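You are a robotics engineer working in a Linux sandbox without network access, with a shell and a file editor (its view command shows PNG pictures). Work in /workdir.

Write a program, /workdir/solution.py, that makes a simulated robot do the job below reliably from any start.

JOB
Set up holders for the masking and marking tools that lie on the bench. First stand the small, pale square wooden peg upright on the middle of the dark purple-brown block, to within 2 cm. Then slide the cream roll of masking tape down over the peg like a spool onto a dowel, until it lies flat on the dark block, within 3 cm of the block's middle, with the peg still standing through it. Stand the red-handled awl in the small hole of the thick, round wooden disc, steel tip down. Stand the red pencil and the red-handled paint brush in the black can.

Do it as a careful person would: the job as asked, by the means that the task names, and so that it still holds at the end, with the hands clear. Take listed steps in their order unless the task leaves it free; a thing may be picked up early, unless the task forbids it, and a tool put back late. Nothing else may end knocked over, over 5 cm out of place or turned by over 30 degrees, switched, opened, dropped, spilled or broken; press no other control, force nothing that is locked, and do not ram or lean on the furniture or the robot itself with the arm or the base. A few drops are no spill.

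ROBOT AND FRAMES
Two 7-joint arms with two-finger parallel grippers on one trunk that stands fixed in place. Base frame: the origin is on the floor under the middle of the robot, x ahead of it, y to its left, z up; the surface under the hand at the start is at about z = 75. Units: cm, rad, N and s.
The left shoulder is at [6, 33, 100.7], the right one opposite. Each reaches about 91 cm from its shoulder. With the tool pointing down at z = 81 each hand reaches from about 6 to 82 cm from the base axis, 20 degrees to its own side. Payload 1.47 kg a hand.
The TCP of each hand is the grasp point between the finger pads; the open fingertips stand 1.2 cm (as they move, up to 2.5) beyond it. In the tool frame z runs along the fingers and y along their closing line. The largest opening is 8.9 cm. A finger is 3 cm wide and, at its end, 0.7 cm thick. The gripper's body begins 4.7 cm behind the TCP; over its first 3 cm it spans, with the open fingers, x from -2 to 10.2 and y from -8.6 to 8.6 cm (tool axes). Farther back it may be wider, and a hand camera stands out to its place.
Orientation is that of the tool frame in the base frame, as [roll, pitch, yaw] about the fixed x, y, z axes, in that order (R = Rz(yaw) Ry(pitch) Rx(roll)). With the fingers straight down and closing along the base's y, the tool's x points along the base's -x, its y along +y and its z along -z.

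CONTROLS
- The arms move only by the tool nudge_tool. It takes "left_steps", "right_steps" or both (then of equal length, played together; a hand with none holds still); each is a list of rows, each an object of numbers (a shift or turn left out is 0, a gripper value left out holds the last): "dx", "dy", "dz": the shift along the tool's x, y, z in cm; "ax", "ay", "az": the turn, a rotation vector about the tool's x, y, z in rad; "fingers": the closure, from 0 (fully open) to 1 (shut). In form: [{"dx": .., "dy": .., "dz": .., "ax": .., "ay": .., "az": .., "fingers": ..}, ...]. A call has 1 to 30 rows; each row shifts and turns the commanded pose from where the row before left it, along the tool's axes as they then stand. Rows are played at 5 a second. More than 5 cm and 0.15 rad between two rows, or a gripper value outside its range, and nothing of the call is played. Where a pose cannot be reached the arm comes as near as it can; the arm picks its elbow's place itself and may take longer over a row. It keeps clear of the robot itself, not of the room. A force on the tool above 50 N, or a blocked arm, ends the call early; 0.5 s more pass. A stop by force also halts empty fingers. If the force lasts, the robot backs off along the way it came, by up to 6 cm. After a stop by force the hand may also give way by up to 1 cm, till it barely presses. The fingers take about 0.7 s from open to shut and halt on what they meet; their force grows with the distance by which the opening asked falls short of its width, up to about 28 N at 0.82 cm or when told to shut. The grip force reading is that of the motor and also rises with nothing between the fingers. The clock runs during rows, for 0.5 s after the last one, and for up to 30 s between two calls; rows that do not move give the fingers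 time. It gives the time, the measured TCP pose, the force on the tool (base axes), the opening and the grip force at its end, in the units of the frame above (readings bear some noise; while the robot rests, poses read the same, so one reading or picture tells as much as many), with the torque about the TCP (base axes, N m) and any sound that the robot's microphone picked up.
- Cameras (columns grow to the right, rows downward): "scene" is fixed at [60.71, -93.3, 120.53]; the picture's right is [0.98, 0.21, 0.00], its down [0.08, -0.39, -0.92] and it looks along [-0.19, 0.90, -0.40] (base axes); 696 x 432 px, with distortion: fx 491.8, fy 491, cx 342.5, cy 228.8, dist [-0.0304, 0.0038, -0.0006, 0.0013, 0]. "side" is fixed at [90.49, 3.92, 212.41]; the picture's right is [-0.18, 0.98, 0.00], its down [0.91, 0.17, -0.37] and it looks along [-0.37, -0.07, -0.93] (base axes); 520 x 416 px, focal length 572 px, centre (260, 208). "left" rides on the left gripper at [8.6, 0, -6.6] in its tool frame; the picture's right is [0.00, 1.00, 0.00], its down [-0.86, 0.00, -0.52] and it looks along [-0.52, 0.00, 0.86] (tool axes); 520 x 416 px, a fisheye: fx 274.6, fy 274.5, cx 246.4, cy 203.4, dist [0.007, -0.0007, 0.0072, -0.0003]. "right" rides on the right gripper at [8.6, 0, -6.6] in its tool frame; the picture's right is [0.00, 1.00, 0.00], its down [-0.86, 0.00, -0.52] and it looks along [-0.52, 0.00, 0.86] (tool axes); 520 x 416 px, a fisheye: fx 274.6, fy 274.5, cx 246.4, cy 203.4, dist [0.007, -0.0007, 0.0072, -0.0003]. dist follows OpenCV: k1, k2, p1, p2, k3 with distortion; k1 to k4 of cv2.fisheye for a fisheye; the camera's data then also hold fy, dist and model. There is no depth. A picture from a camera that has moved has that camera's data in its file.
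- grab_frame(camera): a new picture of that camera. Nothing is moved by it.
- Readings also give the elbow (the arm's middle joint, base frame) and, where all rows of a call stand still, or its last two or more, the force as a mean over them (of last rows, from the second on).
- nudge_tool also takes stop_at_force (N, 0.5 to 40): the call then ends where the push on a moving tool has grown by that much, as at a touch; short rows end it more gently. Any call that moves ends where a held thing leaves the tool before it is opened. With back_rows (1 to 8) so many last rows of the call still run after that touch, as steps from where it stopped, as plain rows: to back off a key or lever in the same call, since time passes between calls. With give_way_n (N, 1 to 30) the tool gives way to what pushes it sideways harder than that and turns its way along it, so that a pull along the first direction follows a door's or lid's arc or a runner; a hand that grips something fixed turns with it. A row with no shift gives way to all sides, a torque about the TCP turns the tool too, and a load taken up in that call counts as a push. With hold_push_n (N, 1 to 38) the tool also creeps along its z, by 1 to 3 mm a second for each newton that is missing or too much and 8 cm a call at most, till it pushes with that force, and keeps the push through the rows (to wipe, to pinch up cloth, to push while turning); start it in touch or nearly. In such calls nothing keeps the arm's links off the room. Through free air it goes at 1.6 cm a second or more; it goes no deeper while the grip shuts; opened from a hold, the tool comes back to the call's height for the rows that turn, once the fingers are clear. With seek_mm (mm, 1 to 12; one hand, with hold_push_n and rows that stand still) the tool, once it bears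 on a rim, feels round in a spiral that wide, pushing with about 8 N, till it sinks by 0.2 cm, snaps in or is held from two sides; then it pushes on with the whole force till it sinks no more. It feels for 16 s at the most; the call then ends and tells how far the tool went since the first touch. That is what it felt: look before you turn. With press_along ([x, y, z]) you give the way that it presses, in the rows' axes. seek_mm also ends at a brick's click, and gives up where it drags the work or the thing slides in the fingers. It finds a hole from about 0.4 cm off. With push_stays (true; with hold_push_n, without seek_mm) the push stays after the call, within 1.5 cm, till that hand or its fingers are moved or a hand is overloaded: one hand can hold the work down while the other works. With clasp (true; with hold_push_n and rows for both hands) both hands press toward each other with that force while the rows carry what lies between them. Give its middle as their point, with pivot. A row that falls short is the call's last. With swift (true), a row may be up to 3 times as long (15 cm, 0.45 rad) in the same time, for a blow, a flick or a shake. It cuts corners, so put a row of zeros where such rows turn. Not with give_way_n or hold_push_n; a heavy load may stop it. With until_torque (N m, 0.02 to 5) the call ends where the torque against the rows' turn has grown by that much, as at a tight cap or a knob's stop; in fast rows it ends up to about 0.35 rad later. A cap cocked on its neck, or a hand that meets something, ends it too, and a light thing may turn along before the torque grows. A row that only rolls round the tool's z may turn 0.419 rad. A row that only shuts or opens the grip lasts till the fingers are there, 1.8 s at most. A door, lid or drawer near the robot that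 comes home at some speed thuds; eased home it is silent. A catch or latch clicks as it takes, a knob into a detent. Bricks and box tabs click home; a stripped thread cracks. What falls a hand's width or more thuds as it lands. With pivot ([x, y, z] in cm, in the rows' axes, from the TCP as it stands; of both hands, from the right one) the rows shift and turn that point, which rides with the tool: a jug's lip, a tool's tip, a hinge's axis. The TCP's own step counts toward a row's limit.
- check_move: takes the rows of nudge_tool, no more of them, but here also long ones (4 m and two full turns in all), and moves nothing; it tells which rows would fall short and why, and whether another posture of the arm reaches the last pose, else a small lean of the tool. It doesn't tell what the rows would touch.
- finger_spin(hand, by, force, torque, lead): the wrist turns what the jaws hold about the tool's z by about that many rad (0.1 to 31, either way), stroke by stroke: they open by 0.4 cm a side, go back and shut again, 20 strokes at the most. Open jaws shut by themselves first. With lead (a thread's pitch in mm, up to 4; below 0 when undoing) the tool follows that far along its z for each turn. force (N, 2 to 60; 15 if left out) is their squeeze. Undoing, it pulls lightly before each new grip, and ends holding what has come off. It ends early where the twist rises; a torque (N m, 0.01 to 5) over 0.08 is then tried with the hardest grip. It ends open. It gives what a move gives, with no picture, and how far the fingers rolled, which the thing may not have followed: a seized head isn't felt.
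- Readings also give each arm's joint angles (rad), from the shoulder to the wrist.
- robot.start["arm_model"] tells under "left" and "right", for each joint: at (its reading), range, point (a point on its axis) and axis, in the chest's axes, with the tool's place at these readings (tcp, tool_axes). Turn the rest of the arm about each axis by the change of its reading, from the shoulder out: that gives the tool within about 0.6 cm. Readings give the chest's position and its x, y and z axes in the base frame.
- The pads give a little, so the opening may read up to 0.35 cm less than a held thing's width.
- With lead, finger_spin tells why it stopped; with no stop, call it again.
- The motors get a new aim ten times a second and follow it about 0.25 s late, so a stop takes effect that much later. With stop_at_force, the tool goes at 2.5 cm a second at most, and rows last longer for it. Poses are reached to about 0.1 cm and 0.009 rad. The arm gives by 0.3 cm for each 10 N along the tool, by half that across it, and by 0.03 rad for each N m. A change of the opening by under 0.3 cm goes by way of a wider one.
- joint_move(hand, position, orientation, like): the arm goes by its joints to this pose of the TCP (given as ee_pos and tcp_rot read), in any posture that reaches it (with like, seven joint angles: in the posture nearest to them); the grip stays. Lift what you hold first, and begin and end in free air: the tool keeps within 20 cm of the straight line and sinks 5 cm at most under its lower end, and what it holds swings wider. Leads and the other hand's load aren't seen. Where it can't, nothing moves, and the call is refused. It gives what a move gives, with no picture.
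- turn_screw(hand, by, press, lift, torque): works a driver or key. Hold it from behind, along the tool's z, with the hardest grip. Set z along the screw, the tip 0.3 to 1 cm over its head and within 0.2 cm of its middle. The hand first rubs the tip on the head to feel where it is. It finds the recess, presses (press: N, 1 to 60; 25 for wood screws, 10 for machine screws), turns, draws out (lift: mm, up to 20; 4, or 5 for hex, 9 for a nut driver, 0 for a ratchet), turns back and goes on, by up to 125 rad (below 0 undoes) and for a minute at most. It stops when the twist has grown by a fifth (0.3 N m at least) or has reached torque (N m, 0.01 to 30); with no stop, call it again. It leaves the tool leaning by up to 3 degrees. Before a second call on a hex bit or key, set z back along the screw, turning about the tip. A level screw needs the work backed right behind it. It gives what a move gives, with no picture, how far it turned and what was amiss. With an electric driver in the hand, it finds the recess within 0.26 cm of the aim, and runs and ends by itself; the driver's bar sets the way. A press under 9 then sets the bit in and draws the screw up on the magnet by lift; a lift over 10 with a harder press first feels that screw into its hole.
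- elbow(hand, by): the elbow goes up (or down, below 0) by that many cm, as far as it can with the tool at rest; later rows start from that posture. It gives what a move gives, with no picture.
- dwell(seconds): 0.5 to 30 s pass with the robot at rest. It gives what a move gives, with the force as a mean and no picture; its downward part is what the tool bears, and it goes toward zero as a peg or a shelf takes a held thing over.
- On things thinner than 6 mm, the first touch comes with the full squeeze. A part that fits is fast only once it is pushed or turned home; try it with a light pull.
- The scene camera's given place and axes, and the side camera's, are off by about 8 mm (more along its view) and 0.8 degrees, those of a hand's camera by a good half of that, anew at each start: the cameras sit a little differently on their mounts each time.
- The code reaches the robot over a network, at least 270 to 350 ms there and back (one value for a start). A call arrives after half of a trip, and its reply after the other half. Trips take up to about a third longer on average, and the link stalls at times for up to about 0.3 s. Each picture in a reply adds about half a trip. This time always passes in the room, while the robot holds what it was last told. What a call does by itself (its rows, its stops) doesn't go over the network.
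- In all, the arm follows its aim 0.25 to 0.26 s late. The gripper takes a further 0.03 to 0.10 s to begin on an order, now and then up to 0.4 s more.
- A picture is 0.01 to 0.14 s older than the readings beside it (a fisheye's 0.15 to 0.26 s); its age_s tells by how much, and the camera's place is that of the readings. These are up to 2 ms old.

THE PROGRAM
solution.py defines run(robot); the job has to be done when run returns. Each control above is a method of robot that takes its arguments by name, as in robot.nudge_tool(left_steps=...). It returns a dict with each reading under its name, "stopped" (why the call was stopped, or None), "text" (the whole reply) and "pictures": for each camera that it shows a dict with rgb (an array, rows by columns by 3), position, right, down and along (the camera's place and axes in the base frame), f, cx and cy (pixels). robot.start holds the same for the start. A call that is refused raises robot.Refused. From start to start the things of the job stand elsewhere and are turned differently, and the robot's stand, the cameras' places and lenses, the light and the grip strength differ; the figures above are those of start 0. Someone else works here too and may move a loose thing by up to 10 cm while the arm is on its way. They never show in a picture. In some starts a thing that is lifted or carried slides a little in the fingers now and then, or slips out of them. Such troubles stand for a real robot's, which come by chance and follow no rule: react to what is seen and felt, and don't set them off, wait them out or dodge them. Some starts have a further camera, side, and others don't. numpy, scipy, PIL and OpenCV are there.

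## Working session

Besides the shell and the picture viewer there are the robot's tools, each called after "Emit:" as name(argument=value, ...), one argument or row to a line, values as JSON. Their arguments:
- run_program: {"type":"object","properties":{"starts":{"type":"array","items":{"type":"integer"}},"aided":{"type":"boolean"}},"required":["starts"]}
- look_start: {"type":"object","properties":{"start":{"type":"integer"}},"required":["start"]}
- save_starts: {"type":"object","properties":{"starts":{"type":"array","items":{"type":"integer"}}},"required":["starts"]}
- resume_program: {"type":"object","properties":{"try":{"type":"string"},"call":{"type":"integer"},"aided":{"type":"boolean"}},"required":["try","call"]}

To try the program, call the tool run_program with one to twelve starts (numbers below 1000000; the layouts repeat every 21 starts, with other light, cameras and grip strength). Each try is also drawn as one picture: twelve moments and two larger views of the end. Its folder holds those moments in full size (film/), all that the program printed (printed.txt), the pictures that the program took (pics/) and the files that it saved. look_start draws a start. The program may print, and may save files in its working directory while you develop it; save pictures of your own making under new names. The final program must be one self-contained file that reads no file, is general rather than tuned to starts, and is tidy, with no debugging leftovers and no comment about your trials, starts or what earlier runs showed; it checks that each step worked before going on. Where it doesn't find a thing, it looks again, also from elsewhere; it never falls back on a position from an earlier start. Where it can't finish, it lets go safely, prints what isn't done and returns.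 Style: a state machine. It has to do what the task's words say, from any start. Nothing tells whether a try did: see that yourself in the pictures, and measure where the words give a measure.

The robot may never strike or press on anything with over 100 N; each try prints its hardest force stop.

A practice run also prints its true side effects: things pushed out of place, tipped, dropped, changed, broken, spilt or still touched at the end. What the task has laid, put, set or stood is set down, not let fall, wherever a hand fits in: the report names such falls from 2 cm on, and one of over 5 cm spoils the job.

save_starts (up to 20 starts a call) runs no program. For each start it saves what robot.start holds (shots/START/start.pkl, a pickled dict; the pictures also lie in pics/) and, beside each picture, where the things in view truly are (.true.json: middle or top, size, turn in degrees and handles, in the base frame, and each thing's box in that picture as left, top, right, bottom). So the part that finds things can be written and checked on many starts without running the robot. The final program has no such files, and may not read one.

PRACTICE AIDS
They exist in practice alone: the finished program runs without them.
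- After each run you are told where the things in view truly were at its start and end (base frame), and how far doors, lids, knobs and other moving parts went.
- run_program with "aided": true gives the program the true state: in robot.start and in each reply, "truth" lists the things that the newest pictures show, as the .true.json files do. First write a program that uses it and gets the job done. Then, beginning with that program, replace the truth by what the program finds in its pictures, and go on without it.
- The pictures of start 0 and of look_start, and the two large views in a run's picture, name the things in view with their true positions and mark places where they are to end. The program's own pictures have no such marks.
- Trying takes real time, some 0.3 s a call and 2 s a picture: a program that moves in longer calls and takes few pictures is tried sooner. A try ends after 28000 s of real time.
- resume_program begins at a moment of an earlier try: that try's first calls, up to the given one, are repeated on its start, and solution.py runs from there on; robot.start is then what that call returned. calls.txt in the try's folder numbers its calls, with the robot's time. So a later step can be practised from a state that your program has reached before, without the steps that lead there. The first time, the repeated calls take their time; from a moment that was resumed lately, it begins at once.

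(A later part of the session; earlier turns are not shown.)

```bash
cd /workdir; ls dev dev/parts; wc -l dev/parts/*; cat dev/build.sh; grep -n "def go" -A60 dev/parts/70_planner* | head -120
```

```text
dev:
__pycache__
awl_stats.py
brief.py
build.sh
cam.py
data.py
debug.py
draw.py
ed.py
ex.py
inject.py
kin.py
mock.py
mont.py
ov.py
parts
parts_013
parts_016
rec.py
showlog.py
sol.py
solution_013.py
summ.py
t_cal.py
t_can.py
t_col.py
t_cream.py
t_dbg.py
t_dq.py
t_faces.py
t_fallen.py
t_find.py
t_grain.py
t_grain2.py
t_grain3.py
t_grain4.py
t_held.py
t_hole.py
t_inplace.py
t_map.py
t_mask.py
t_mem.py
t_one.py
t_ref.py
t_replay.py
t_stereo.py
t_tape.py
t_two.py
tones.py
trace_truth.py
vis0.py
zoom.py

dev/parts:
10_head.py
20_shapes.py
30_body.py
40_views.py
50_fitting.py
60_bench.py
70_planner.py
80_steps.py
90_job.py
   141 dev/parts/10_head.py
   173 dev/parts/20_shapes.py
   219 dev/parts/30_body.py
   200 dev/parts/40_views.py
   190 dev/parts/50_fitting.py
   183 dev/parts/60_bench.py
   302 dev/parts/70_planner.py
   284 dev/parts/80_steps.py
   421 dev/parts/90_job.py
  2113 total
#!/bin/bash
# build.sh [d|c]: d = install with debug layer, c = install clean
cd /workdir/dev; python3 - <<'Q'
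import glob
open('sol.py','w').write('\n\n\n'.join(open(f).read().strip('\n') for f in sorted(glob.glob('parts/*.py')))+'\n')
Q
[ "$1" = d ] && cat sol.py debug.py > ../solution.py
[ "$1" = c ] && cp sol.py ../solution.py
python3 -m py_compile sol.py ../solution.py
230:    def go(self, side, options):
231-        """Bring the arm to the beginning of a cheap one of the ways. Returns that way, or None."""
232-        for _ in range(4):
233-            way, goal, cost = options.cheapest_from(self.body.joints(side))
234-            route = self.route(side, goal) if np.isfinite(cost) else None
235-            if route is not None and self.travel(side, route):
236-                return way
237-            options.costs[norm(options.joints - goal) < 0.8] = np.inf
238-        return None
239-
240-    def travel(self, side, route):
241-        """Swing from posture to posture. Tells whether the robot agreed to all of it."""
242-        for before, after in zip(route, route[1:]):
243-            count = int(np.abs(after - before).max() / 1.2) + 2
244-            for joints in np.linspace(before, after, count)[1:]:
245-                try:
246-                    self.body.swing(side, joints)
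247-                except Refusal:
248-                    self.shunned[side].append(route[-1])
249-                    return False
250-        return True
251-
252:    def go_to_any(self, side, poses, costs, focus=None):
253-        """Go to a cheap one of the tool poses that the arm can take, without coming between its
254-        own camera and a focus. Tells whether there is one."""
255-        order = np.argsort(costs)[:np.isfinite(costs).sum()]
256-        for first in range(0, len(order), 60):
257-            batch = order[first:first + 60]
258-            options = self.options(side, [(poses[i, None], costs[i]) for i in batch])
259-            if options:
260-                options.costs[self.room(side, options.joints) < 3] = np.inf
261-                if focus is not None:
262-                    tool, spheres = self.body.arms[side].spheres(options.joints)
263-                    sights = np.linspace((tool @ CAMERA)[:, :3, 3], focus, 12, axis=1)
264-                    gaps = sphere_gaps(sights, np.zeros(1), spheres[:, :12], Arm.RADII[:12])
265-                    options.costs[gaps < 3] = np.inf
266-                if self.go(side, options) is not None:
267-                    return True
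268-        return False
269-
270-    def park(self, side):
271-        sign = self.body.arms[side].sign
272-        if sign * self.body.tool(side)[1, 3] < 50 or self.body.tool(side)[2, 3] < 103:
273-            poses = np.array([shift(30, 53 * sign, 108) @ turn(Z, yaw) @ POINTING_DOWN
274-                              for yaw in range(0, 360, 30)])
275-            self.go_to_any(side, poses, np.zeros(len(poses)))
276-
277-    def aim_camera(self, side, focus, wish, used, *subjects):
278-        """Bring a hand's camera to where it has a free sight of a point of these things, away
279-        from the viewpoints already used. The wish gives a cost for each direction from the point
280-        to the camera. Tells whether it could."""
281-        poses, eyes = [], []
282-        for azimuth, elevation, distance in product(range(0, 360, 20), (30, 45, 60, 75),
283-                                                    (27, 33, 40, 50, 62)):
284-            bearing = frame(focus) @ turn(Z, azimuth) @ turn(Y, -elevation) @ shift(distance)
285-            for roll in (0, 60, -60, 130, -130):
286-                camera = bearing @ turn(Y, -90) @ turn(Z, 90 + roll) @ turn(X, -15)
287-                poses.append(camera @ inv(CAMERA))
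288-                eyes.append(camera[:3, 3])
289-        poses, eyes = np.array(poses), np.array(eyes)
290-        sights = focus + (eyes - focus)[:, None] * np.linspace(0.25, 1, 12)[:, None]
291-        others, hands = self.taken_by_other(side), placed(poses, Arm.ON_TOOL)
292-        other_arm = others[0][:len(Arm.RADII)]
293-        free = ((self.bench.clearance(sights, *subjects).min(1) > 1.5)
294-                & (sphere_gaps(sights[:, 2:], np.zeros(1), other_arm, Arm.RADII) > 1)
295-                & (sphere_gaps(hands, Arm.RADII[-6:], *others) > 3) & (hands[..., 0].min(1) > 12)
296-                & (np.minimum(self.bench.clearance(hands), hands[..., 2] - BENCH)
297-                   > Arm.RADII[-6:] + 2).all(1))
298-        reach = norm(hands[:, 0] - self.body.arms[side].pivots[1])
299-        ways = unit(eyes - focus)
300-        costs = (wish(ways) + sum(6 * np.maximum(ways @ unit(eye - focus), 0) ** 6 for eye in used)
301-                 + norm(eyes - focus) / 8 + np.abs(reach - 45) / 25 + poses[:, 2, 2])
302-        return self.go_to_any(side, poses, np.where(free & (reach < 70), costs, np.inf), focus)
```

```bash
cd /workdir/dev; cat parts/10_head.py parts/20_shapes.py parts/30_body.py
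```

```text
"""Set up holders for the masking and marking tools on the bench.

The hand cameras survey the bench, calibrate themselves on its grain and map the clutter. Each
thing is then tracked by fitting a model of its outline and colours to the pictures. A state
machine (class Job) takes the steps in turn: plan, approach, grasp, carry, align, lower, release
and check, with states to find a thing again and to give up safely.

Units are cm, N and s; angles are in rad unless they are called degrees. Poses are 4 x 4 matrices.
"""

from collections import Counter
from contextlib import suppress
from dataclasses import dataclass, replace
from enum import Enum, auto
from functools import cached_property, lru_cache, partial
from itertools import combinations, product

import cv2
import numpy as np
from numpy.linalg import inv
from scipy import fft, ndimage
from scipy.sparse.csgraph import dijkstra
from scipy.spatial import KDTree
from scipy.spatial.distance import cdist
from scipy.spatial.transform import Rotation

BENCH = 75.0
AREA = ((16.0, 96.0), (-76.0, 68.0))
WITHIN_REACH = ((16.0, 88.0), (-66.0, 60.0))
FULL_OPENING = 8.88
SIDES = ("left", "right")
X, Y, Z = np.eye(3)
RANDOM = np.random.default_rng(0)


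class Setback(Exception):
    """A move or a measurement did not go as planned."""


class Refusal(Setback):
    """The robot would not make a move, and stands as before."""


# ------------------------------------------------------------------------------------ geometry

def frame(position=(0, 0, 0), rotation=np.eye(3)):
    pose = np.eye(4)
    pose[:3, :3], pose[:3, 3] = rotation, position
    return pose


def shift(x=0.0, y=0.0, z=0.0):
    return frame((x, y, z))


def turn(axis, degrees):
    return frame(rotation=Rotation.from_rotvec(axis * np.radians(degrees)).as_matrix())


def raised(pose, height):
    return shift(z=height) @ pose


def unrolled(pose):
    """The pose turned about its x until its y is level."""
    return pose @ turn(X, -np.degrees(np.arctan2(pose[2, 1], pose[2, 2])))


def nudged(pose, change, basis):
    """The pose shifted and turned by six numbers (or rows of six) given in the frame basis."""
    step = np.tile(np.eye(4), change.shape[:-1] + (1, 1))
    step[..., :3, :3] = Rotation.from_rotvec(change[..., 3:]).as_matrix()
    step[..., :3, 3] = change[..., :3]
    return basis @ step @ inv(basis) @ pose


def placed(pose, points):
    return points @ np.swapaxes(pose[..., :3, :3], -1, -2) + pose[..., None, :3, 3]


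def local(pose, points):
    return (points - pose[:3, 3]) @ pose[:3, :3]


def dot(a, b):
    return np.einsum("...i,...i", a, b)


def norm(vectors):
    return np.sqrt(dot(vectors, vectors))


def unit(vectors):
    return vectors / (norm(vectors)[..., None] + 1e-9)


def roll_pitch_yaw(pose):
    yaw = np.arctan2(pose[1, 0], pose[0, 0])
    rest = turn(Z, -np.degrees(yaw)) @ pose
    return [float(np.arctan2(-rest[1, 2], rest[1, 1])), float(np.arctan2(-rest[2, 0], rest[0, 0])),
            float(yaw)]


def angle_between(a, b):
    return Rotation.from_matrix(a[:3, :3].T @ b[:3, :3]).magnitude()


def distance_between(a, b):
    return norm(a[:3, 3] - b[:3, 3])


def has_moved(before, after):
    return distance_between(before, after) > 1.5 or angle_between(before, after) > 0.2


def line_of_poses(a, b, stride, swing=0.12):
    """Poses along the straight way from a to b, without a."""
    twist = Rotation.from_matrix(a[:3, :3].T @ b[:3, :3]).as_rotvec()
    count = int(max(distance_between(a, b) / stride, norm(twist) / swing)) + 1
    return [frame(a[:3, 3] + (b[:3, 3] - a[:3, 3]) * t,
                  a[:3, :3] @ Rotation.from_rotvec(twist * t).as_matrix())
            for t in np.arange(1, count + 1) / count]


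def spaced(low, high, step):
    return np.linspace(low, high, int(np.ceil(abs(high - low) / step)) + 1)


def plane_grid(z, step, area=AREA):
    x, y = np.meshgrid(np.arange(*area[0], step), np.arange(*area[1], step), indexing="ij")
    return np.stack([x, y, np.full_like(x, z)], -1)


def ring(radius, z, count):
    angle = np.arange(count) * 2 * np.pi / count
    return np.stack([radius * np.cos(angle), radius * np.sin(angle), np.full(count, z)], -1)


def slab_distance(excess):
    """Signed distance to an intersection of slabs, from how far each one is exceeded."""
    return norm(np.maximum(excess, 0)) + np.minimum(excess.max(-1), 0)
# -------------------------------------------------------------------------------------- shapes
#
# Every shape has, in its own frame:
#   cloud            points on its surface
#   pieces           clouds whose hulls make it up
#   distance(p)      signed distance of points to it
#   outline(eye)     points and tangents of its edges, and which of them the eye sees
#   spots, colours   points on it and the names of the colours expected there
#   yaws             the turns, in degrees, in which to look for it
#   look_alikes      changes of its pose that look much the same

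class Box:
    yaws, look_alikes = range(0, 180, 6), (np.eye(4), turn(Z, 90))

    def __init__(self, size, colour):
        self.half = np.array(size) / 2
        points, tangents, faces = [], [], []
        for axis, a, b in product(range(3), (-1, 1), (-1, 1)):
            along, first, second = np.roll(np.eye(3), -axis, 0) * [[1], [a], [b]]
            for t in np.linspace(-0.85, 0.85, 9):
                points.append((first + second + t * along) * self.half)
                tangents.append(along)
                faces.append((first, second))
        self.points, self.tangents, self.faces = map(np.array, (points, tangents, faces))
        lattice = np.array(list(product(*(spaced(-1, 1, 0.9 / h) for h in self.half))))
        self.cloud = lattice[np.abs(lattice).max(1) == 1] * self.half
        self.pieces = [self.cloud]
        lattice = np.array(list(product((-1, -0.6, 0, 0.6, 1), repeat=3)))
        lattice = lattice[(np.abs(lattice) == 1).sum(1) == 1]
        self.spots, self.normals = lattice * self.half, np.trunc(lattice)
        self.colours = np.full(len(self.spots), colour)

    def distance(self, points):
        return slab_distance(np.abs(points) - self.half)

    def outline(self, eye):
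        sight = unit(eye[..., None, :] - self.points)
        seen = (dot(sight[..., None, :], self.faces) > 0.08).any(-1)
        return self.points + 0 * sight, self.tangents + 0 * sight, seen


class Tube:
    """An upright cylinder with a bore, which a floor may close. Its spots are on rings on its
    top or, at the full radius, around its wall."""

    yaws, look_alikes = (0,), (np.eye(4),)

    def __init__(self, radius, bore, height, floor, colour, spot_radii):
        self.radius, self.bore, self.top, self.floor = radius, bore, height / 2, floor
        self.cloud = np.vstack([ring(r, z, 32) for r in (radius, bore)
                                for z in spaced(-self.top, self.top, 1.3)])
        self.pieces = [self.cloud[(np.arange(len(self.cloud)) - first) % 32 < 5]
                       for first in range(0, 32, 4)]
        self.spots = np.vstack([ring(r, self.top if r < radius else 0, 12) for r in spot_radii])
        self.normals = np.where(self.spots[:, 2:] > 0, Z, self.spots / radius)
        self.colours = np.full(len(self.spots), colour)
        rims = [ring(radius, self.top, 48), ring(radius, -self.top, 24)]
        if not floor:
            rims.append(ring(bore, self.top, 32))
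        self.points = np.vstack(rims)

    def distance(self, points):
        r, z = np.hypot(points[..., 0], points[..., 1]), points[..., 2]
        solid = slab_distance(np.stack([r - self.radius, np.abs(z) - self.top], -1))
        bottom = self.floor - self.top if self.floor else -np.inf
        return np.maximum(solid, -slab_distance(np.stack([r - self.bore, bottom - z], -1)))

    def outline(self, eye):
        sight = unit(eye[..., None, :] - self.points)
        outward = unit(self.points * (1, 1, 0))
        seen = (self.points[:, 2] * sight[..., 2] > 0) | (dot(sight, outward) > 0.1)
        return self.points + 0 * sight, np.cross(Z, outward) + 0 * sight, seen


class Rod:
    """A slim thing along x. Its profile has rows of (place from the head, half width, half
    thickness); its bands have rows of (from, to, colour); marks are lines across it."""

    yaws = range(0, 360, 4)

    def __init__(self, profile, bands, marks):
        self.profile = np.array(profile, float)
        self.length = self.profile[-1, 0]
        self.profile[:, 0] -= self.length / 2
        self.x = spaced(0.4 - self.length / 2, self.length / 2 - 0.4, 0.45)
        self.marks = np.array(marks) - self.length / 2
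        self.cloud = np.vstack([ring(1, 0, 8)[:, [2, 0, 1]] * self.section(x) + x * X
                                for x in spaced(-self.length / 2, self.length / 2, 0.8)])
        self.pieces = [self.cloud]
        spots = [(x - self.length / 2, colour) for start, end, colour in bands
                 for x in spaced(start, end, 0.5)]
        self.spots = np.array([x * X for x, _ in spots])
        self.normals = None
        self.colours = np.array([colour for _, colour in spots])
        red = self.spots[self.colours == "red", 0].mean()
        self.look_alikes = (np.eye(4), shift(2 * red) @ turn(Z, 180))

    def section(self, x):
        """Half sizes across the rod at x, as a vector (0, y, z)."""
        return np.stack([0 * x] + [np.interp(x, *self.profile[:, [0, i]].T) for i in (1, 2)], -1)

    def distance(self, points):
        half = self.section(points[..., 0])[..., 1:]
        round_off = half.min(-1, keepdims=True)
        across = slab_distance(np.abs(points[..., 1:]) - half + round_off) - round_off[..., 0]
        return slab_distance(np.stack([np.abs(points[..., 0]) - self.length / 2, across], -1))

    def outline(self, eye):
        side = unit(np.cross(X, eye))[..., None, :]
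        front = unit(eye * (0, 1, 1))[..., None, :]

        def surface(x, towards):
            return x[:, None] * X + unit(towards * self.section(x)) * self.section(x)

        points = [surface(self.x, side), surface(self.x, -side)]
        tangents = [unit(surface(self.x + 0.2, s) - surface(self.x - 0.2, s))
                    for s in (side, -side)]
        for offset in (-0.4, 0, 0.4):
            middle = self.marks[:, None] * X
            points.append(middle + offset * (surface(self.marks, side) - middle)
                          + 0.5 * (surface(self.marks, front) - middle))
            tangents.append(side + 0 * middle)
        points, tangents = np.concatenate(points, -2), np.concatenate(tangents, -2)
        return points, tangents, np.ones(points.shape[:-1], bool)


@dataclass(eq=False)
class Thing:
    name: str
    shape: object
    sure: float  # the score from which a match counts as this thing
    pose: np.ndarray = None

    @property
    def position(self):
        return self.pose[:3, 3]

    @property
    def cloud(self):
        return placed(self.pose, self.shape.cloud)

    @property
    def top(self):
        return self.cloud[:, 2].max()

    @property
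    def bottom(self):
        return self.cloud[:, 2].min()

    @property
    def lies_on_bench(self):
        return self.bottom < BENCH + 0.3 and self.top < BENCH + 13

    def distance(self, points):
        return self.shape.distance(local(self.pose, points))


def things_of_the_job():
    brush = Rod([(0, 0.3, 0.2), (0.5, 0.8, 0.4), (1.5, 1.08, 0.5), (2.8, 1.15, 0.55),
                 (4.5, 0.95, 0.5), (6.0, 0.75, 0.5), (7.0, 0.9, 0.5), (8.5, 1.5, 0.55),
                 (10.0, 1.8, 0.6), (12.8, 1.85, 0.6), (13.0, 2.0, 0.6), (17.6, 2.05, 0.55)],
                [(1.2, 9.3, "red"), (10.6, 12.4, "steel"), (13.5, 17.0, "grey")],
                (0.0, 10.0, 13.0, 17.6))
    pencil = Rod([(0, 0.38, 0.38), (15.8, 0.38, 0.38), (17.2, 0.05, 0.05)],
                 [(1.3, 2.0, "steel"), (2.8, 15.3, "red"), (16.1, 16.5, "pine")], (0.0, 2.3, 15.8))
    awl = Rod([(0, 0.5, 0.5), (6.6, 0.5, 0.5), (6.8, 0.17, 0.17), (13.0, 0.15, 0.15),
               (15.0, 0.03, 0.03)], [(0.4, 6.2, "red"), (7.5, 12.5, "plain")], (0.0, 6.7))
    return [Thing("can", Tube(4.8, 4.4, 12.0, 0.4, "black", (1.5, 3.5, 4.8)), 0.45),
            Thing("block", Box((11.0, 8.5, 4.5), "purple"), 0.4),
            Thing("disc", Tube(5.05, 0.28, 4.6, 1.5, "cream", (1.5, 3.0, 4.3)), 0.58),
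            Thing("tape", Tube(5.52, 3.78, 2.5, 0.0, "cream", (4.5, 5.0)), 0.52),
            Thing("peg", Box((3.8, 4.1, 7.8), "pine"), 0.4),
            Thing("brush", brush, 0.5), Thing("pencil", pencil, 0.52), Thing("awl", awl, 0.52)]
# ---------------------------------------------------------------------------- the robot's body

CAMERA = frame((8.6, 0, -6.6), np.array([[0, 1, 0], [-0.855, 0, -0.519], [-0.519, 0, 0.855]]).T)
POINTING_DOWN = turn(Y, 180)
BALL = unit(np.array([way for way in product((-1.0, 0.0, 1.0), repeat=3) if any(way)]))


def knuckle_angle(opening):
    return np.arcsin((opening / 2 - 0.9) / 5.5)


def fingertip(opening):
    """How far the fingertips stand beyond the TCP."""
    return 5.5 * np.cos(knuckle_angle(opening)) - 3.0


def hand_parts(opening):
    """The hand as prisms: (x range, polygon in y and z, room to spare for it), in tool axes."""
    pad, tip, a = opening / 2, fingertip(opening), knuckle_angle(opening)
    elbow = (3.5 + 2.7 * np.cos(a) + 4.85 * np.sin(a), -9.1 - 2.7 * np.sin(a) + 4.85 * np.cos(a))
    finger = [
        ((-1.5, 1.5), [(pad, tip), (pad + 0.7, tip), (pad + 0.7, tip - 1.1), (pad, tip - 1.1)], 0),
        ((-1.5, 1.5), [(pad, tip - 1.1), (pad + 1.3, tip - 1.1), (pad + 1.3, tip - 3.8),
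                       (pad, tip - 3.8)], 0),
        ((-1.5, 1.5), [(pad + 1.3, tip - 3.8), (pad + 1.8, tip - 4.6), (2.7, -7.6), (1.3, -7.6),
                       (pad, tip - 3.8)], 0),
        ((-0.75, 0.75), [(pad + 1.4, tip - 4.0), elbow, (3.5, -9.1)], 0.1)]
    blocks = [((-2.2, 3.1), 5.2, -4.7, -7.0, 0.3), ((-2.7, 3.4), 5.2, -7.0, -10.0, 0.4),
              ((-3.7, 3.7), 5.0, -10.0, -14.0, 0.6), ((-3.9, 3.9), 5.4, -14.0, -18.0, 0.8),
              ((-5.5, -2.0), 1.9, -8.4, -12.6, 0.6), ((3.0, 8.0), 0.6, -9.0, -13.0, 0.6),
              ((7.2, 11.2), 1.5, -6.6, -10.2, 0.8)]
    return ([(span, np.array(polygon) * (side, 1), spare)
             for span, polygon, spare in finger for side in (1, -1)]
            + [(span, np.array([(-y, front), (y, front), (y, back), (-y, back)]), spare)
               for span, y, front, back, spare in blocks])


def prism_points(span, polygon, step):
    edge = np.vstack([a + (b - a) * spaced(0, 1, step / norm(b - a))[:-1, None]
                      for a, b in zip(polygon, np.roll(polygon, 1, 0))])
    return np.array([(x, *point) for x in spaced(*span, step) for point in edge])


@lru_cache(maxsize=None)
def hand_cloud(opening, step):
    """Points on the hand, and the room that each is to keep."""
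    parts = [(prism_points(span, polygon, step * (2 if spare > 0.2 else 1)), spare)
             for span, polygon, spare in hand_parts(opening)]
    return (np.vstack([points for points, _ in parts]),
            np.concatenate([np.full(len(points), spare) for points, spare in parts]))


class Arm:
    """Kinematics of one arm; its methods work on many postures at once."""

    RADII = np.array([7, 7, 7.5, 7, 7, 8, 6, 5.5, 5.5, 5.5, 5.2, 5.2, 4.6, 4.6, 6, 8, 4.5, 3.5])
    UPPER_ARM, FOREARM, LINKS, HAND = slice(0, 5), slice(5, 14), slice(0, 14), slice(14, None)
    ON_TOOL = np.array([(0, 0, -25), (0, 0, -20), (0, 0, -15), (0, 0, -7), (0, 0, 0), (9, 0, -8.4)])

    def __init__(self, side, start):
        model = start["arm_model"][side]
        chest = frame(start["chest position"], np.array(start["chest axes"]).T)
        self.side, self.sign = side, 1 if side == "left" else -1
        self.zero = np.array(model["at"])
        self.low, self.high = np.array(model["range"]).T
        self.low[1] = -1.25  # the upper arm is not to lean far back
        self.pivots = placed(chest, np.array(model["point"]))
        self.axes = unit(np.array(model["axis"]) @ chest[:3, :3].T)
        self.tool = chest @ frame(model["tcp"], Rotation.from_matrix(
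            np.array(model["tool_axes"]).T).as_matrix())
        self.skews = np.array([np.cross(np.eye(3), axis) for axis in self.axes])

    def forward(self, joints):
        """Tool poses, and a point on and the direction of each joint's axis."""
        change = (joints - self.zero)[..., None, None]
        turns = (np.eye(3) + np.sin(change) * self.skews
                 + (1 - np.cos(change)) * (self.skews @ self.skews))
        pose = np.tile(np.eye(4), (len(joints), 1, 1))
        pivots, axes = np.empty((2, len(joints), 7, 3))
        for i in range(7):
            rotation = pose[:, :3, :3]
            pivots[:, i] = rotation @ self.pivots[i] + pose[:, :3, 3]
            axes[:, i] = rotation @ self.axes[i]
            rotation = rotation @ turns[:, i]
            pose[:, :3, :3], pose[:, :3, 3] = rotation, pivots[:, i] - rotation @ self.pivots[i]
        return pose @ self.tool, pivots, axes

    def spheres(self, joints):
        """Tool poses, and the middles of spheres (of RADII) that cover the arm."""
        tool, pivots, axes = self.forward(joints)
        shoulder, elbow, wrist = pivots[:, 1], pivots[:, 3], pivots[:, 5]
        forearm = axes[:, 4] * ((elbow - wrist) * axes[:, 4]).sum(1, keepdims=True)
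        links = ([shoulder - 20 * Z, shoulder - 10 * Z]
                 + [shoulder + (elbow - shoulder) * t for t in (0, 0.33, 0.67, 1)]
                 + [wrist + forearm * t for t in (1, 0.75, 0.5, 0.25)]
                 + [wrist + axes[:, 5] * t for t in (-4, 4)])
        return tool, np.hstack([np.stack(links, 1), placed(tool, self.ON_TOOL)])

    def strain(self, joints):
        """A cost for awkward postures: joints near their ends and a swung-out elbow."""
        room = np.minimum(joints - self.low, self.high - joints)
        return (8 * (np.maximum(0.6 - room, 0) ** 2).sum(-1)
                + 0.5 * joints[..., 2] ** 2 + 0.08 * joints[..., 4] ** 2)

    def solve(self, goals, joints, rounds, relax=0):
        """Postures that reach the goals, starting from the given ones, and whether they do.
        In the first `relax` rounds the elbow also drifts towards less strain."""
        for done in range(rounds):
            tool, pivots, axes = self.forward(joints)
            twist = goals[:, :3, :3] @ np.swapaxes(tool[:, :3, :3], 1, 2)
            error = np.hstack([(goals - tool)[:, :3, 3] / 30,
                               Rotation.from_matrix(twist).as_rotvec()])[..., None]
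            columns = np.concatenate([np.cross(axes, tool[:, None, :3, 3] - pivots) / 30, axes], 2)
            jacobian = np.swapaxes(columns, 1, 2)
            drift = np.zeros(joints.shape + (1,))
            if done < relax:
                probes = joints[:, None] + 0.01 * np.eye(7)
                drift = 25 * (self.strain(joints)[:, None] - self.strain(probes))[..., None]
                drift = np.clip(drift, -0.3, 0.3)
            step = (drift + columns @ np.linalg.solve(jacobian @ columns + 1e-3 * np.eye(6),
                                                      error - jacobian @ drift))[..., 0]
            step /= np.maximum(1, np.abs(step).max(1, keepdims=True) / 0.5)
            joints = np.clip(joints + step, self.low + 0.15, self.high - 0.15)
        return joints, norm(error[..., 0]) < 4e-3

    def seeds(self, goals, joints):
        """For each goal, postures to start solving from: the present one and some plain ones."""
        wrist = goals[:, :3, 3] - 24.7 * goals[:, :3, 2] - self.pivots[0]
        plain = np.array([(0, 0, 0, 2.0, roll, bend, spin) for spin in (-2, 0, 2)
                          for roll, bend in ((0, 0.8), (1.4, 1.5), (-1.4, 1.5))])
        seeds = np.tile(np.vstack([joints, plain]), (len(goals), 1, 1))
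        seeds[:, 1:, 0] = np.arctan2(wrist[:, 1], wrist[:, 0])[:, None] * self.axes[0, 2]
        return seeds


class Body:
    """The robot: its latest readings, its cameras and its plain moves."""

    def __init__(self, robot):
        self.robot, self.reading = robot, robot.start
        self.arms = {side: Arm(side, robot.start) for side in SIDES}
        self.mountings = dict.fromkeys(SIDES, np.eye(4))
        self.bench_tones = dict.fromkeys(SIDES, np.float32([4.8, 0.2, 0.27]))
        self.load = None

    def tool(self, side):
        rotation = Rotation.from_euler("xyz", self.reading[f"{side}_tcp_rot"]).as_matrix()
        return frame(self.reading[f"{side}_ee_pos"], rotation)

    def pads(self, side):
        return self.tool(side) @ shift(z=fingertip(self.opening(side)) - 1.5)

    def joints(self, side):
        return np.array(self.reading[f"{side}_joint angles"])

    def opening(self, side):
        return float(np.clip(self.reading[f"{side}_grip_width"], 0, FULL_OPENING))

    def look(self, side, things):
        parts = []
        for hand, arm in self.arms.items():
            parts += [placed(self.tool(hand), prism_points(span, polygon, 1.5))
                      for span, polygon, _ in hand_parts(self.opening(hand))]
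            middles = arm.spheres(self.joints(hand)[None])[1][0]
            parts += [middle + radius * BALL
                      for middle, radius in zip(middles[Arm.LINKS], Arm.RADII)]
        picture = self.robot.grab_frame(camera=side)["pictures"][side]
        view = View(picture, side, self.mountings[side], self.bench_tones[side], parts, things)
        self.bench_tones[side] = (self.bench_tones[side] + view.bench_tone) / 2
        return view

    def command(self, control, **arguments):
        """Run a control; returns why it stopped early, if it did."""
        try:
            self.reading = control(**arguments)
        except self.robot.Refused as refusal:
            raise Refusal(f"a move was refused: {refusal}") from refusal
        if self.load:
            self.load.thing.pose = self.tool(self.load.side) @ self.load.grip
        return self.reading["stopped"]

    def set_opening(self, side, opening):
        row = {"fingers": float(np.clip(1 - opening / FULL_OPENING, 0, 1))}
        self.command(self.robot.nudge_tool, **{f"{side}_steps": [row]})

    def feel_for_hole(self, side):
        """Press the load down and feel round with it until it sinks."""
        self.command(self.robot.nudge_tool, hold_push_n=3, seek_mm=5,
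                     press_along=(-self.tool(side)[2, :3]).tolist(), **{f"{side}_steps": [{}] * 5})

    def swing(self, side, joints):
        """Go to a posture in the joints' space."""
        goal = self.arms[side].forward(joints[None])[0][0]
        stopped = self.command(self.robot.joint_move, hand=side, position=goal[:3, 3].tolist(),
                               orientation=roll_pitch_yaw(goal), like=joints.tolist())
        if stopped or distance_between(self.tool(side), goal) > 2:
            raise Setback(f"the {side} arm did not arrive: {stopped}")

    def glide(self, side, goals, stride=1.5, touch=None):
        """Go straight from pose to pose. With a touch force, tells whether a touch ended it."""
        poses = [self.tool(side)]
        for goal in goals:
            poses += line_of_poses(poses[-1], goal, stride)
        rows = []
        for before, after in zip(poses, poses[1:]):
            step = inv(before) @ after
            values = np.r_[step[:3, 3], Rotation.from_matrix(step[:3, :3]).as_rotvec()]
            rows.append(dict(zip(("dx", "dy", "dz", "ax", "ay", "az"), values.tolist())))
        guard = {"stop_at_force": touch} if touch else {}
        for first in range(0, len(rows), 30):
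            stopped = self.command(self.robot.nudge_tool, **guard,
                                   **{f"{side}_steps": rows[first:first + 30]})
            if stopped and touch and "force" in stopped:
                return True
            if stopped:
                raise Setback(f"the {side} hand was stopped: {stopped}")
        if distance_between(self.tool(side), poses[-1]) > 1:
            raise Setback(f"the {side} hand fell short")
        return False
```

```bash
cd /workdir/dev; cat parts/80_steps.py
```

```text
# ------------------------------------------------------------------------ holds and the steps

@dataclass
class Hold:
    """A way to grip a thing: tool poses in its frame that differ only by its symmetry."""
    tools: np.ndarray
    width: float
    opening: float
    cost: float


def peg_holds():
    """From above or, to stand up a peg that lies, more from its side."""
    pitches = (0, 25, -25, 50, -50, 70, -70, 85, -85)
    for (quarter, width), pitch, depth, gap in product(((0, 4.1), (90, 3.8)), pitches, (0, 1.2),
                                                       (3.2, 1.6)):
        tool = turn(Z, quarter) @ shift(z=1.9) @ POINTING_DOWN @ turn(Y, pitch) @ shift(z=-depth)
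        yield Hold(np.array([tool, turn(Z, 180) @ tool]), width, width + gap,
                   abs(pitch) / 25 + depth + 2 / gap)


def end_to_end_holds(shape):
    """For a peg that lies with a side against something."""
    length = 2 * shape.half[2]
    for quarter in (0, 90):
        tool = turn(Z, quarter) @ turn(X, 90) @ shift(z=-0.5)
        tools = [turn(Z, yaw) @ tool @ turn(Z, flip) for yaw, flip in product((0, 180), repeat=2)]
        yield Hold(np.array(tools), length, FULL_OPENING, 7)


def tape_holds(shape):
    """The wall is pinched with a corner of the fingers, and the hand leans along the wall so
    that it passes beside the peg."""
    depth = 1.6
    for lean, sense in product((55, 48), (1, -1)):
        behind, ahead = depth * np.tan(np.radians(lean)) ** np.array([1, -1])
        inner = np.sqrt(shape.bore ** 2 - ((behind + ahead) / 2) ** 2)
        width = shape.radius - inner
        corner = shift(inner + width / 2, sense * (behind - ahead) / 2, shape.top - depth)
        tool = (corner @ turn(Z, -90 * sense) @ POINTING_DOWN @ turn(Y, lean)
                @ shift(1.5, 0, -fingertip(width)))
        tools = [turn(Z, yaw) @ tool for yaw in range(0, 360, 15)]
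        yield Hold(np.array(tools), width, width + 2.0, (55 - lean) / 7)


def rod_holds(shape, places, pitches=(12, 25)):
    """The fingertips reach nearly as deep as the rod's underside, at these places from its head."""
    leans = [(0, 0), (0, 6), (0, -6)] + [(pitch, 0) for pitch in pitches]
    for place, (pitch, roll), flip, gap in product(places, leans, (0, 180), (1.8, 1.0)):
        x = place - shape.length / 2
        width, thickness = 2 * shape.section(np.linspace(x - 1.5, x + 1.5, 7)).max(0)[1:]
        low = 0.1 - thickness / 2 + 1.5 * np.sin(np.radians(pitch + abs(roll)))
        tool = (shift(x + 0.7 * np.sign(pitch), 0, low) @ POINTING_DOWN @ turn(X, roll)
                @ turn(Y, -pitch) @ turn(Z, flip) @ shift(z=-fingertip(width)))
        yield Hold(tool[None], width, width + gap, pitch / 6 + abs(roll) / 4 + flip / 90
                   + 1.5 / gap + abs(place - places[0]) / 2)


class Step:
    """Put a thing in its place on a holder.

    holds()         the ways to grip the thing for this
    targets(grip)   for a thing so gripped, rows of (pose just over the holder, final pose, cost)
    achieved()      whether the thing is in its place, by the poses last seen
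    """

    leeway = 2.0  # how much wider the fingers open to let go
    aim = 0.25  # how exactly the thing is to hang over its place
    slack = 1.0  # how far over its place it may come to bear
    play = RESTING  # how it may settle once it is let go
    brushed = None  # a thing that the hand passes too closely to keep a margin
    after = None  # a step that has to be done before

    def __init__(self, words, thing, holder):
        self.words, self.thing, self.holder = words, thing, holder
        self.guide = holder  # what the thing is lined up with
        self.place = None  # where the thing was brought since it was last picked up
        self.is_set_down = False  # whether it was also let go there

    @property
    def is_known(self):
        return all(thing.pose is not None
                   for thing in (self.thing, self.holder, self.guide) if thing)

    @property
    def foot(self):
        return min(self.thing.cloud, key=lambda point: point[2])

    def offset(self):
        return norm((self.thing.position - self.holder.position)[:2])

    def sits_flat(self):
        return abs(self.thing.pose[2, 2]) > 0.985 and abs(self.thing.bottom - self.holder.top) < 0.8

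    def sharpen(self, views):
        """Make the poses of the hanging thing and its holder agree better with these views."""

    def guesses(self):
        """Poses in which the thing may have come to rest after it was let go."""
        return [] if self.place is None else [self.place]


class StandPeg(Step):
    def holds(self):
        return peg_holds()

    def targets(self, grip):
        goal = resting(self.thing.shape, self.holder.top)
        for yaw in range(0, 360, 15):
            pose = shift(*self.holder.position[:2]) @ turn(Z, yaw) @ goal
            yield raised(pose, 2), pose, 0

    def is_covered_by(self, thing):
        return (thing.pose is not None and thing.bottom > self.holder.top - 2
                and norm((thing.position - self.holder.position)[:2]) < 9)

    def achieved(self):
        return self.sits_flat() and self.offset() < 1.8


class ThreadTape(Step):
    leeway, aim = 0.75, 0.1

    def __init__(self, words, thing, after):
        super().__init__(words, thing, after.holder)
        self.after = after
        self.guide = self.brushed = after.thing

    def holds(self):
        return tape_holds(self.thing.shape)

    def targets(self, grip):
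        """A face of the peg is to be towards the inner finger. On the way down the roll moves
        over a little more, to make room for the finger's links."""
        tool, peg = inv(grip), self.guide
        sense = np.sign(np.cross(tool[:3, 3], tool[:3, 2])[2])
        pinch = tool[:3, 1] * dot(tool[:3, 1], tool[:3, 3])
        facing = turn(Z, -np.degrees(np.arctan2(pinch[1], pinch[0])))
        yaw = np.degrees(np.arctan2(peg.pose[1, 0], peg.pose[0, 0]))
        entry = shift(0.4, -0.1 * sense) @ resting(self.thing.shape, peg.top + 1, facing)
        goal = shift(0.72, -0.33 * sense) @ resting(self.thing.shape, self.holder.top, facing)
        for face, skew in product(range(0, 360, 90), (12, 0, 24)):
            centre = shift(*peg.position[:2]) @ turn(Z, yaw + face + sense * skew)
            yield centre @ entry, centre @ goal, abs(skew - 12) / 10 + face % 180 / 150

    def achieved(self):
        threaded = norm((self.thing.position - self.guide.position)[:2]) < 2
        return self.sits_flat() and self.offset() < 2.8 and threaded


class StandAwl(Step):
    leeway, aim, play = 1.6, 0.08, LOOSE

    def holds(self):
        return rod_holds(self.thing.shape, (2.7, 1.7, 4.2))

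    def sharpen(self, views):
        """Close over the disc, the tip and the hole are measured against each other directly."""
        disc, tip = self.holder, placed(self.thing.pose, self.thing.shape.length / 2 * X[None])[0]
        hole = disc.position + disc.shape.top * Z
        measures = [tip_beside_hole(view, hole) for view in views if norm(tip - hole) < 1.6]
        rows = [(aside, dot(aside, tip - hole) - apart) for aside, apart in filter(None, measures)]
        if rows:
            ways, errors = map(np.array, zip(*rows))
            error = np.linalg.solve(ways.T @ ways + 0.03 * np.eye(3), ways.T @ errors)
            disc.pose = frame(error) @ disc.pose

    def targets(self, grip):
        disc = self.holder
        for yaw in range(0, 360, 15):
            upright = shift(*disc.position[:2]) @ turn(Z, yaw) @ turn(Y, 90)
            yield (resting(self.thing.shape, disc.top + 0.7, upright),
                   resting(self.thing.shape, disc.bottom + disc.shape.floor, upright), 0)

    def guesses(self):
        return super().guesses() or [next(self.targets(None))[1]]

    def achieved(self):
        return (self.thing.pose[2, 0] < -0.94 and self.foot[2] < self.holder.top - 1.2
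                and norm((self.foot - self.holder.position)[:2]) < 0.8)


class StandInCan(Step):
    leeway, slack, play = 1.6, 1.8, LOOSE

    def __init__(self, words, thing, holder, fellow):
        super().__init__(words, thing, holder)
        self.fellow = fellow  # the other thing that goes into the can

    def leaning(self, lean, head_up):
        """The rod's pose as it stands on the origin and leans towards -x."""
        on_its_end = shift(-self.thing.shape.length / 2) @ turn(Z, 0 if head_up else 180)
        return turn(Y, 90 - lean) @ on_its_end

    def compartments(self):
        """The parts of the can beside what already leans in it, as half spaces (normal, level)."""
        fellow = self.fellow
        if fellow.pose is None or norm((fellow.position - self.holder.position)[:2]) > 4.5:
            return [(Z, 0)]
        across = unit(np.cross(Z, fellow.pose[:3, 0]))
        return [(normal, (fellow.cloud @ normal).max()) for normal in (across, -across)]

    def targets(self, grip):
        """The rod goes down where it has the most room. If it can, it already leans away from the
        hand, so that it tips only a little when let go."""
        shape, can = self.thing.shape, self.holder
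        floor = can.bottom + can.shape.floor
        feet = plane_grid(0, 0.4, around(can.position, 3.2)).reshape(-1, 1, 3)
        for yaw, lean in product(range(0, 360, 12), (18, 8, 0)):
            pose = turn(Z, yaw) @ resting(shape, floor, self.leaning(lean, inv(grip)[0, 3] < 0))
            cloud = placed(pose, shape.cloud)
            inside = feet + cloud[cloud[:, 2] < can.top + 0.8]
            from_wall = can.shape.bore - norm((inside - can.position)[..., :2]).max(1)
            for normal, level in self.compartments():
                room = np.minimum(from_wall, (inside @ normal).min(1) - level)
                goal = frame(feet[room.argmax(), 0]) @ pose
                if room.max() > 0.3:
                    yield (raised(goal, can.top + 1.5 - floor), goal,
                           (18 - lean) / 12 + 1 / room.max())

    def guesses(self):
        can = self.holder
        floor = can.bottom + can.shape.floor + 0.3
        poses = super().guesses()
        ends = [place[2, 0] < 0 for place in poses] or (True, False)
        yaws = shift(*can.position[:2], floor) @ [turn(Z, yaw) for yaw in range(0, 360, 8)]
        for head_up, lean, aside in product(ends, (0, 8, 15, 22, 28, 34), spaced(-3.5, 3.5, 0.7)):
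            forth = (can.top - floor) * np.tan(np.radians(lean)) - np.sqrt(15 - aside ** 2)
            if np.hypot(forth, aside) < can.shape.bore:
                poses += list(yaws @ shift(forth, aside) @ self.leaning(lean, head_up))
        return poses

    def achieved(self):
        return (abs(self.thing.pose[2, 0]) > 0.7 and self.foot[2] < self.holder.bottom + 3
                and norm((self.foot - self.holder.position)[:2]) < self.holder.shape.radius + 0.5)


class StandPencil(StandInCan):
    def holds(self):
        """By the eraser's end or, failing that, by the point."""
        yield from rod_holds(self.thing.shape, (2.5, 1.6))
        for hold in rod_holds(self.thing.shape, (2.7,)):
            yield replace(hold, tools=turn(Z, 180) @ hold.tools, cost=hold.cost + 1)


class StandBrush(StandInCan):
    def holds(self):
        return rod_holds(self.thing.shape, (2.5, 1.6), (12, 25, 45))


class SetAside(Step):
    """Lay a thing that is in the way, or hard to get at, on a free part of the bench."""

    def __init__(self, thing, bench):
        super().__init__(f"set the {thing.name} aside", thing, None)
        shape, cells = thing.shape, bench.cells[::4, ::4][bench.flat[::4, ::4]]
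        cells = cells[(np.abs(cells[:, 0] - 46) < 16) & (np.abs(cells[:, 1]) < 46)]
        poses = np.array([shift(*cell[:2]) @ turn(Z, yaw)
                          for cell in cells for yaw in range(0, 360, 45)])
        clouds = placed(poses @ resting(shape, BENCH), shape.cloud[::4])
        rows, columns = np.moveaxis(np.rint(clouds - bench.cells[0, 0]).astype(int), -1, 0)[:2]
        room = bench.clearance(clouds, thing).min(1) * bench.flat[rows, columns].all(1)
        costs = 20 / np.clip(room, 0.1, 10) + norm(poses[:, :2, 3] - thing.position[:2]) / 15
        self.places = [(poses[i], costs[i]) for i in np.argsort(costs)[:24]]

    def holds(self):
        shape = self.thing.shape
        if isinstance(shape, Rod):
            return rod_holds(shape, (4.5, 2.5, 6.5, 9, 12))
        if isinstance(shape, Box):
            by_foot = [replace(hold, tools=turn(X, 180) @ hold.tools) for hold in peg_holds()]
            return [*peg_holds(), *by_foot, *end_to_end_holds(shape)]
        return tape_holds(shape)

    def targets(self, grip):
        """A box goes down on whichever face suits the hand."""
        shape, attitudes = self.thing.shape, [np.eye(4)]
        if isinstance(shape, Box):
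            attitudes += [turn(axis, angle) for axis, angle in product((X, Y), (90, -90))]
        rest = resting(shape, BENCH, min(attitudes, key=lambda way: (way @ inv(grip))[2, 2]))
        return [(raised(place @ rest, 2), place @ rest, cost) for place, cost in self.places]

    def achieved(self):
        return True
```

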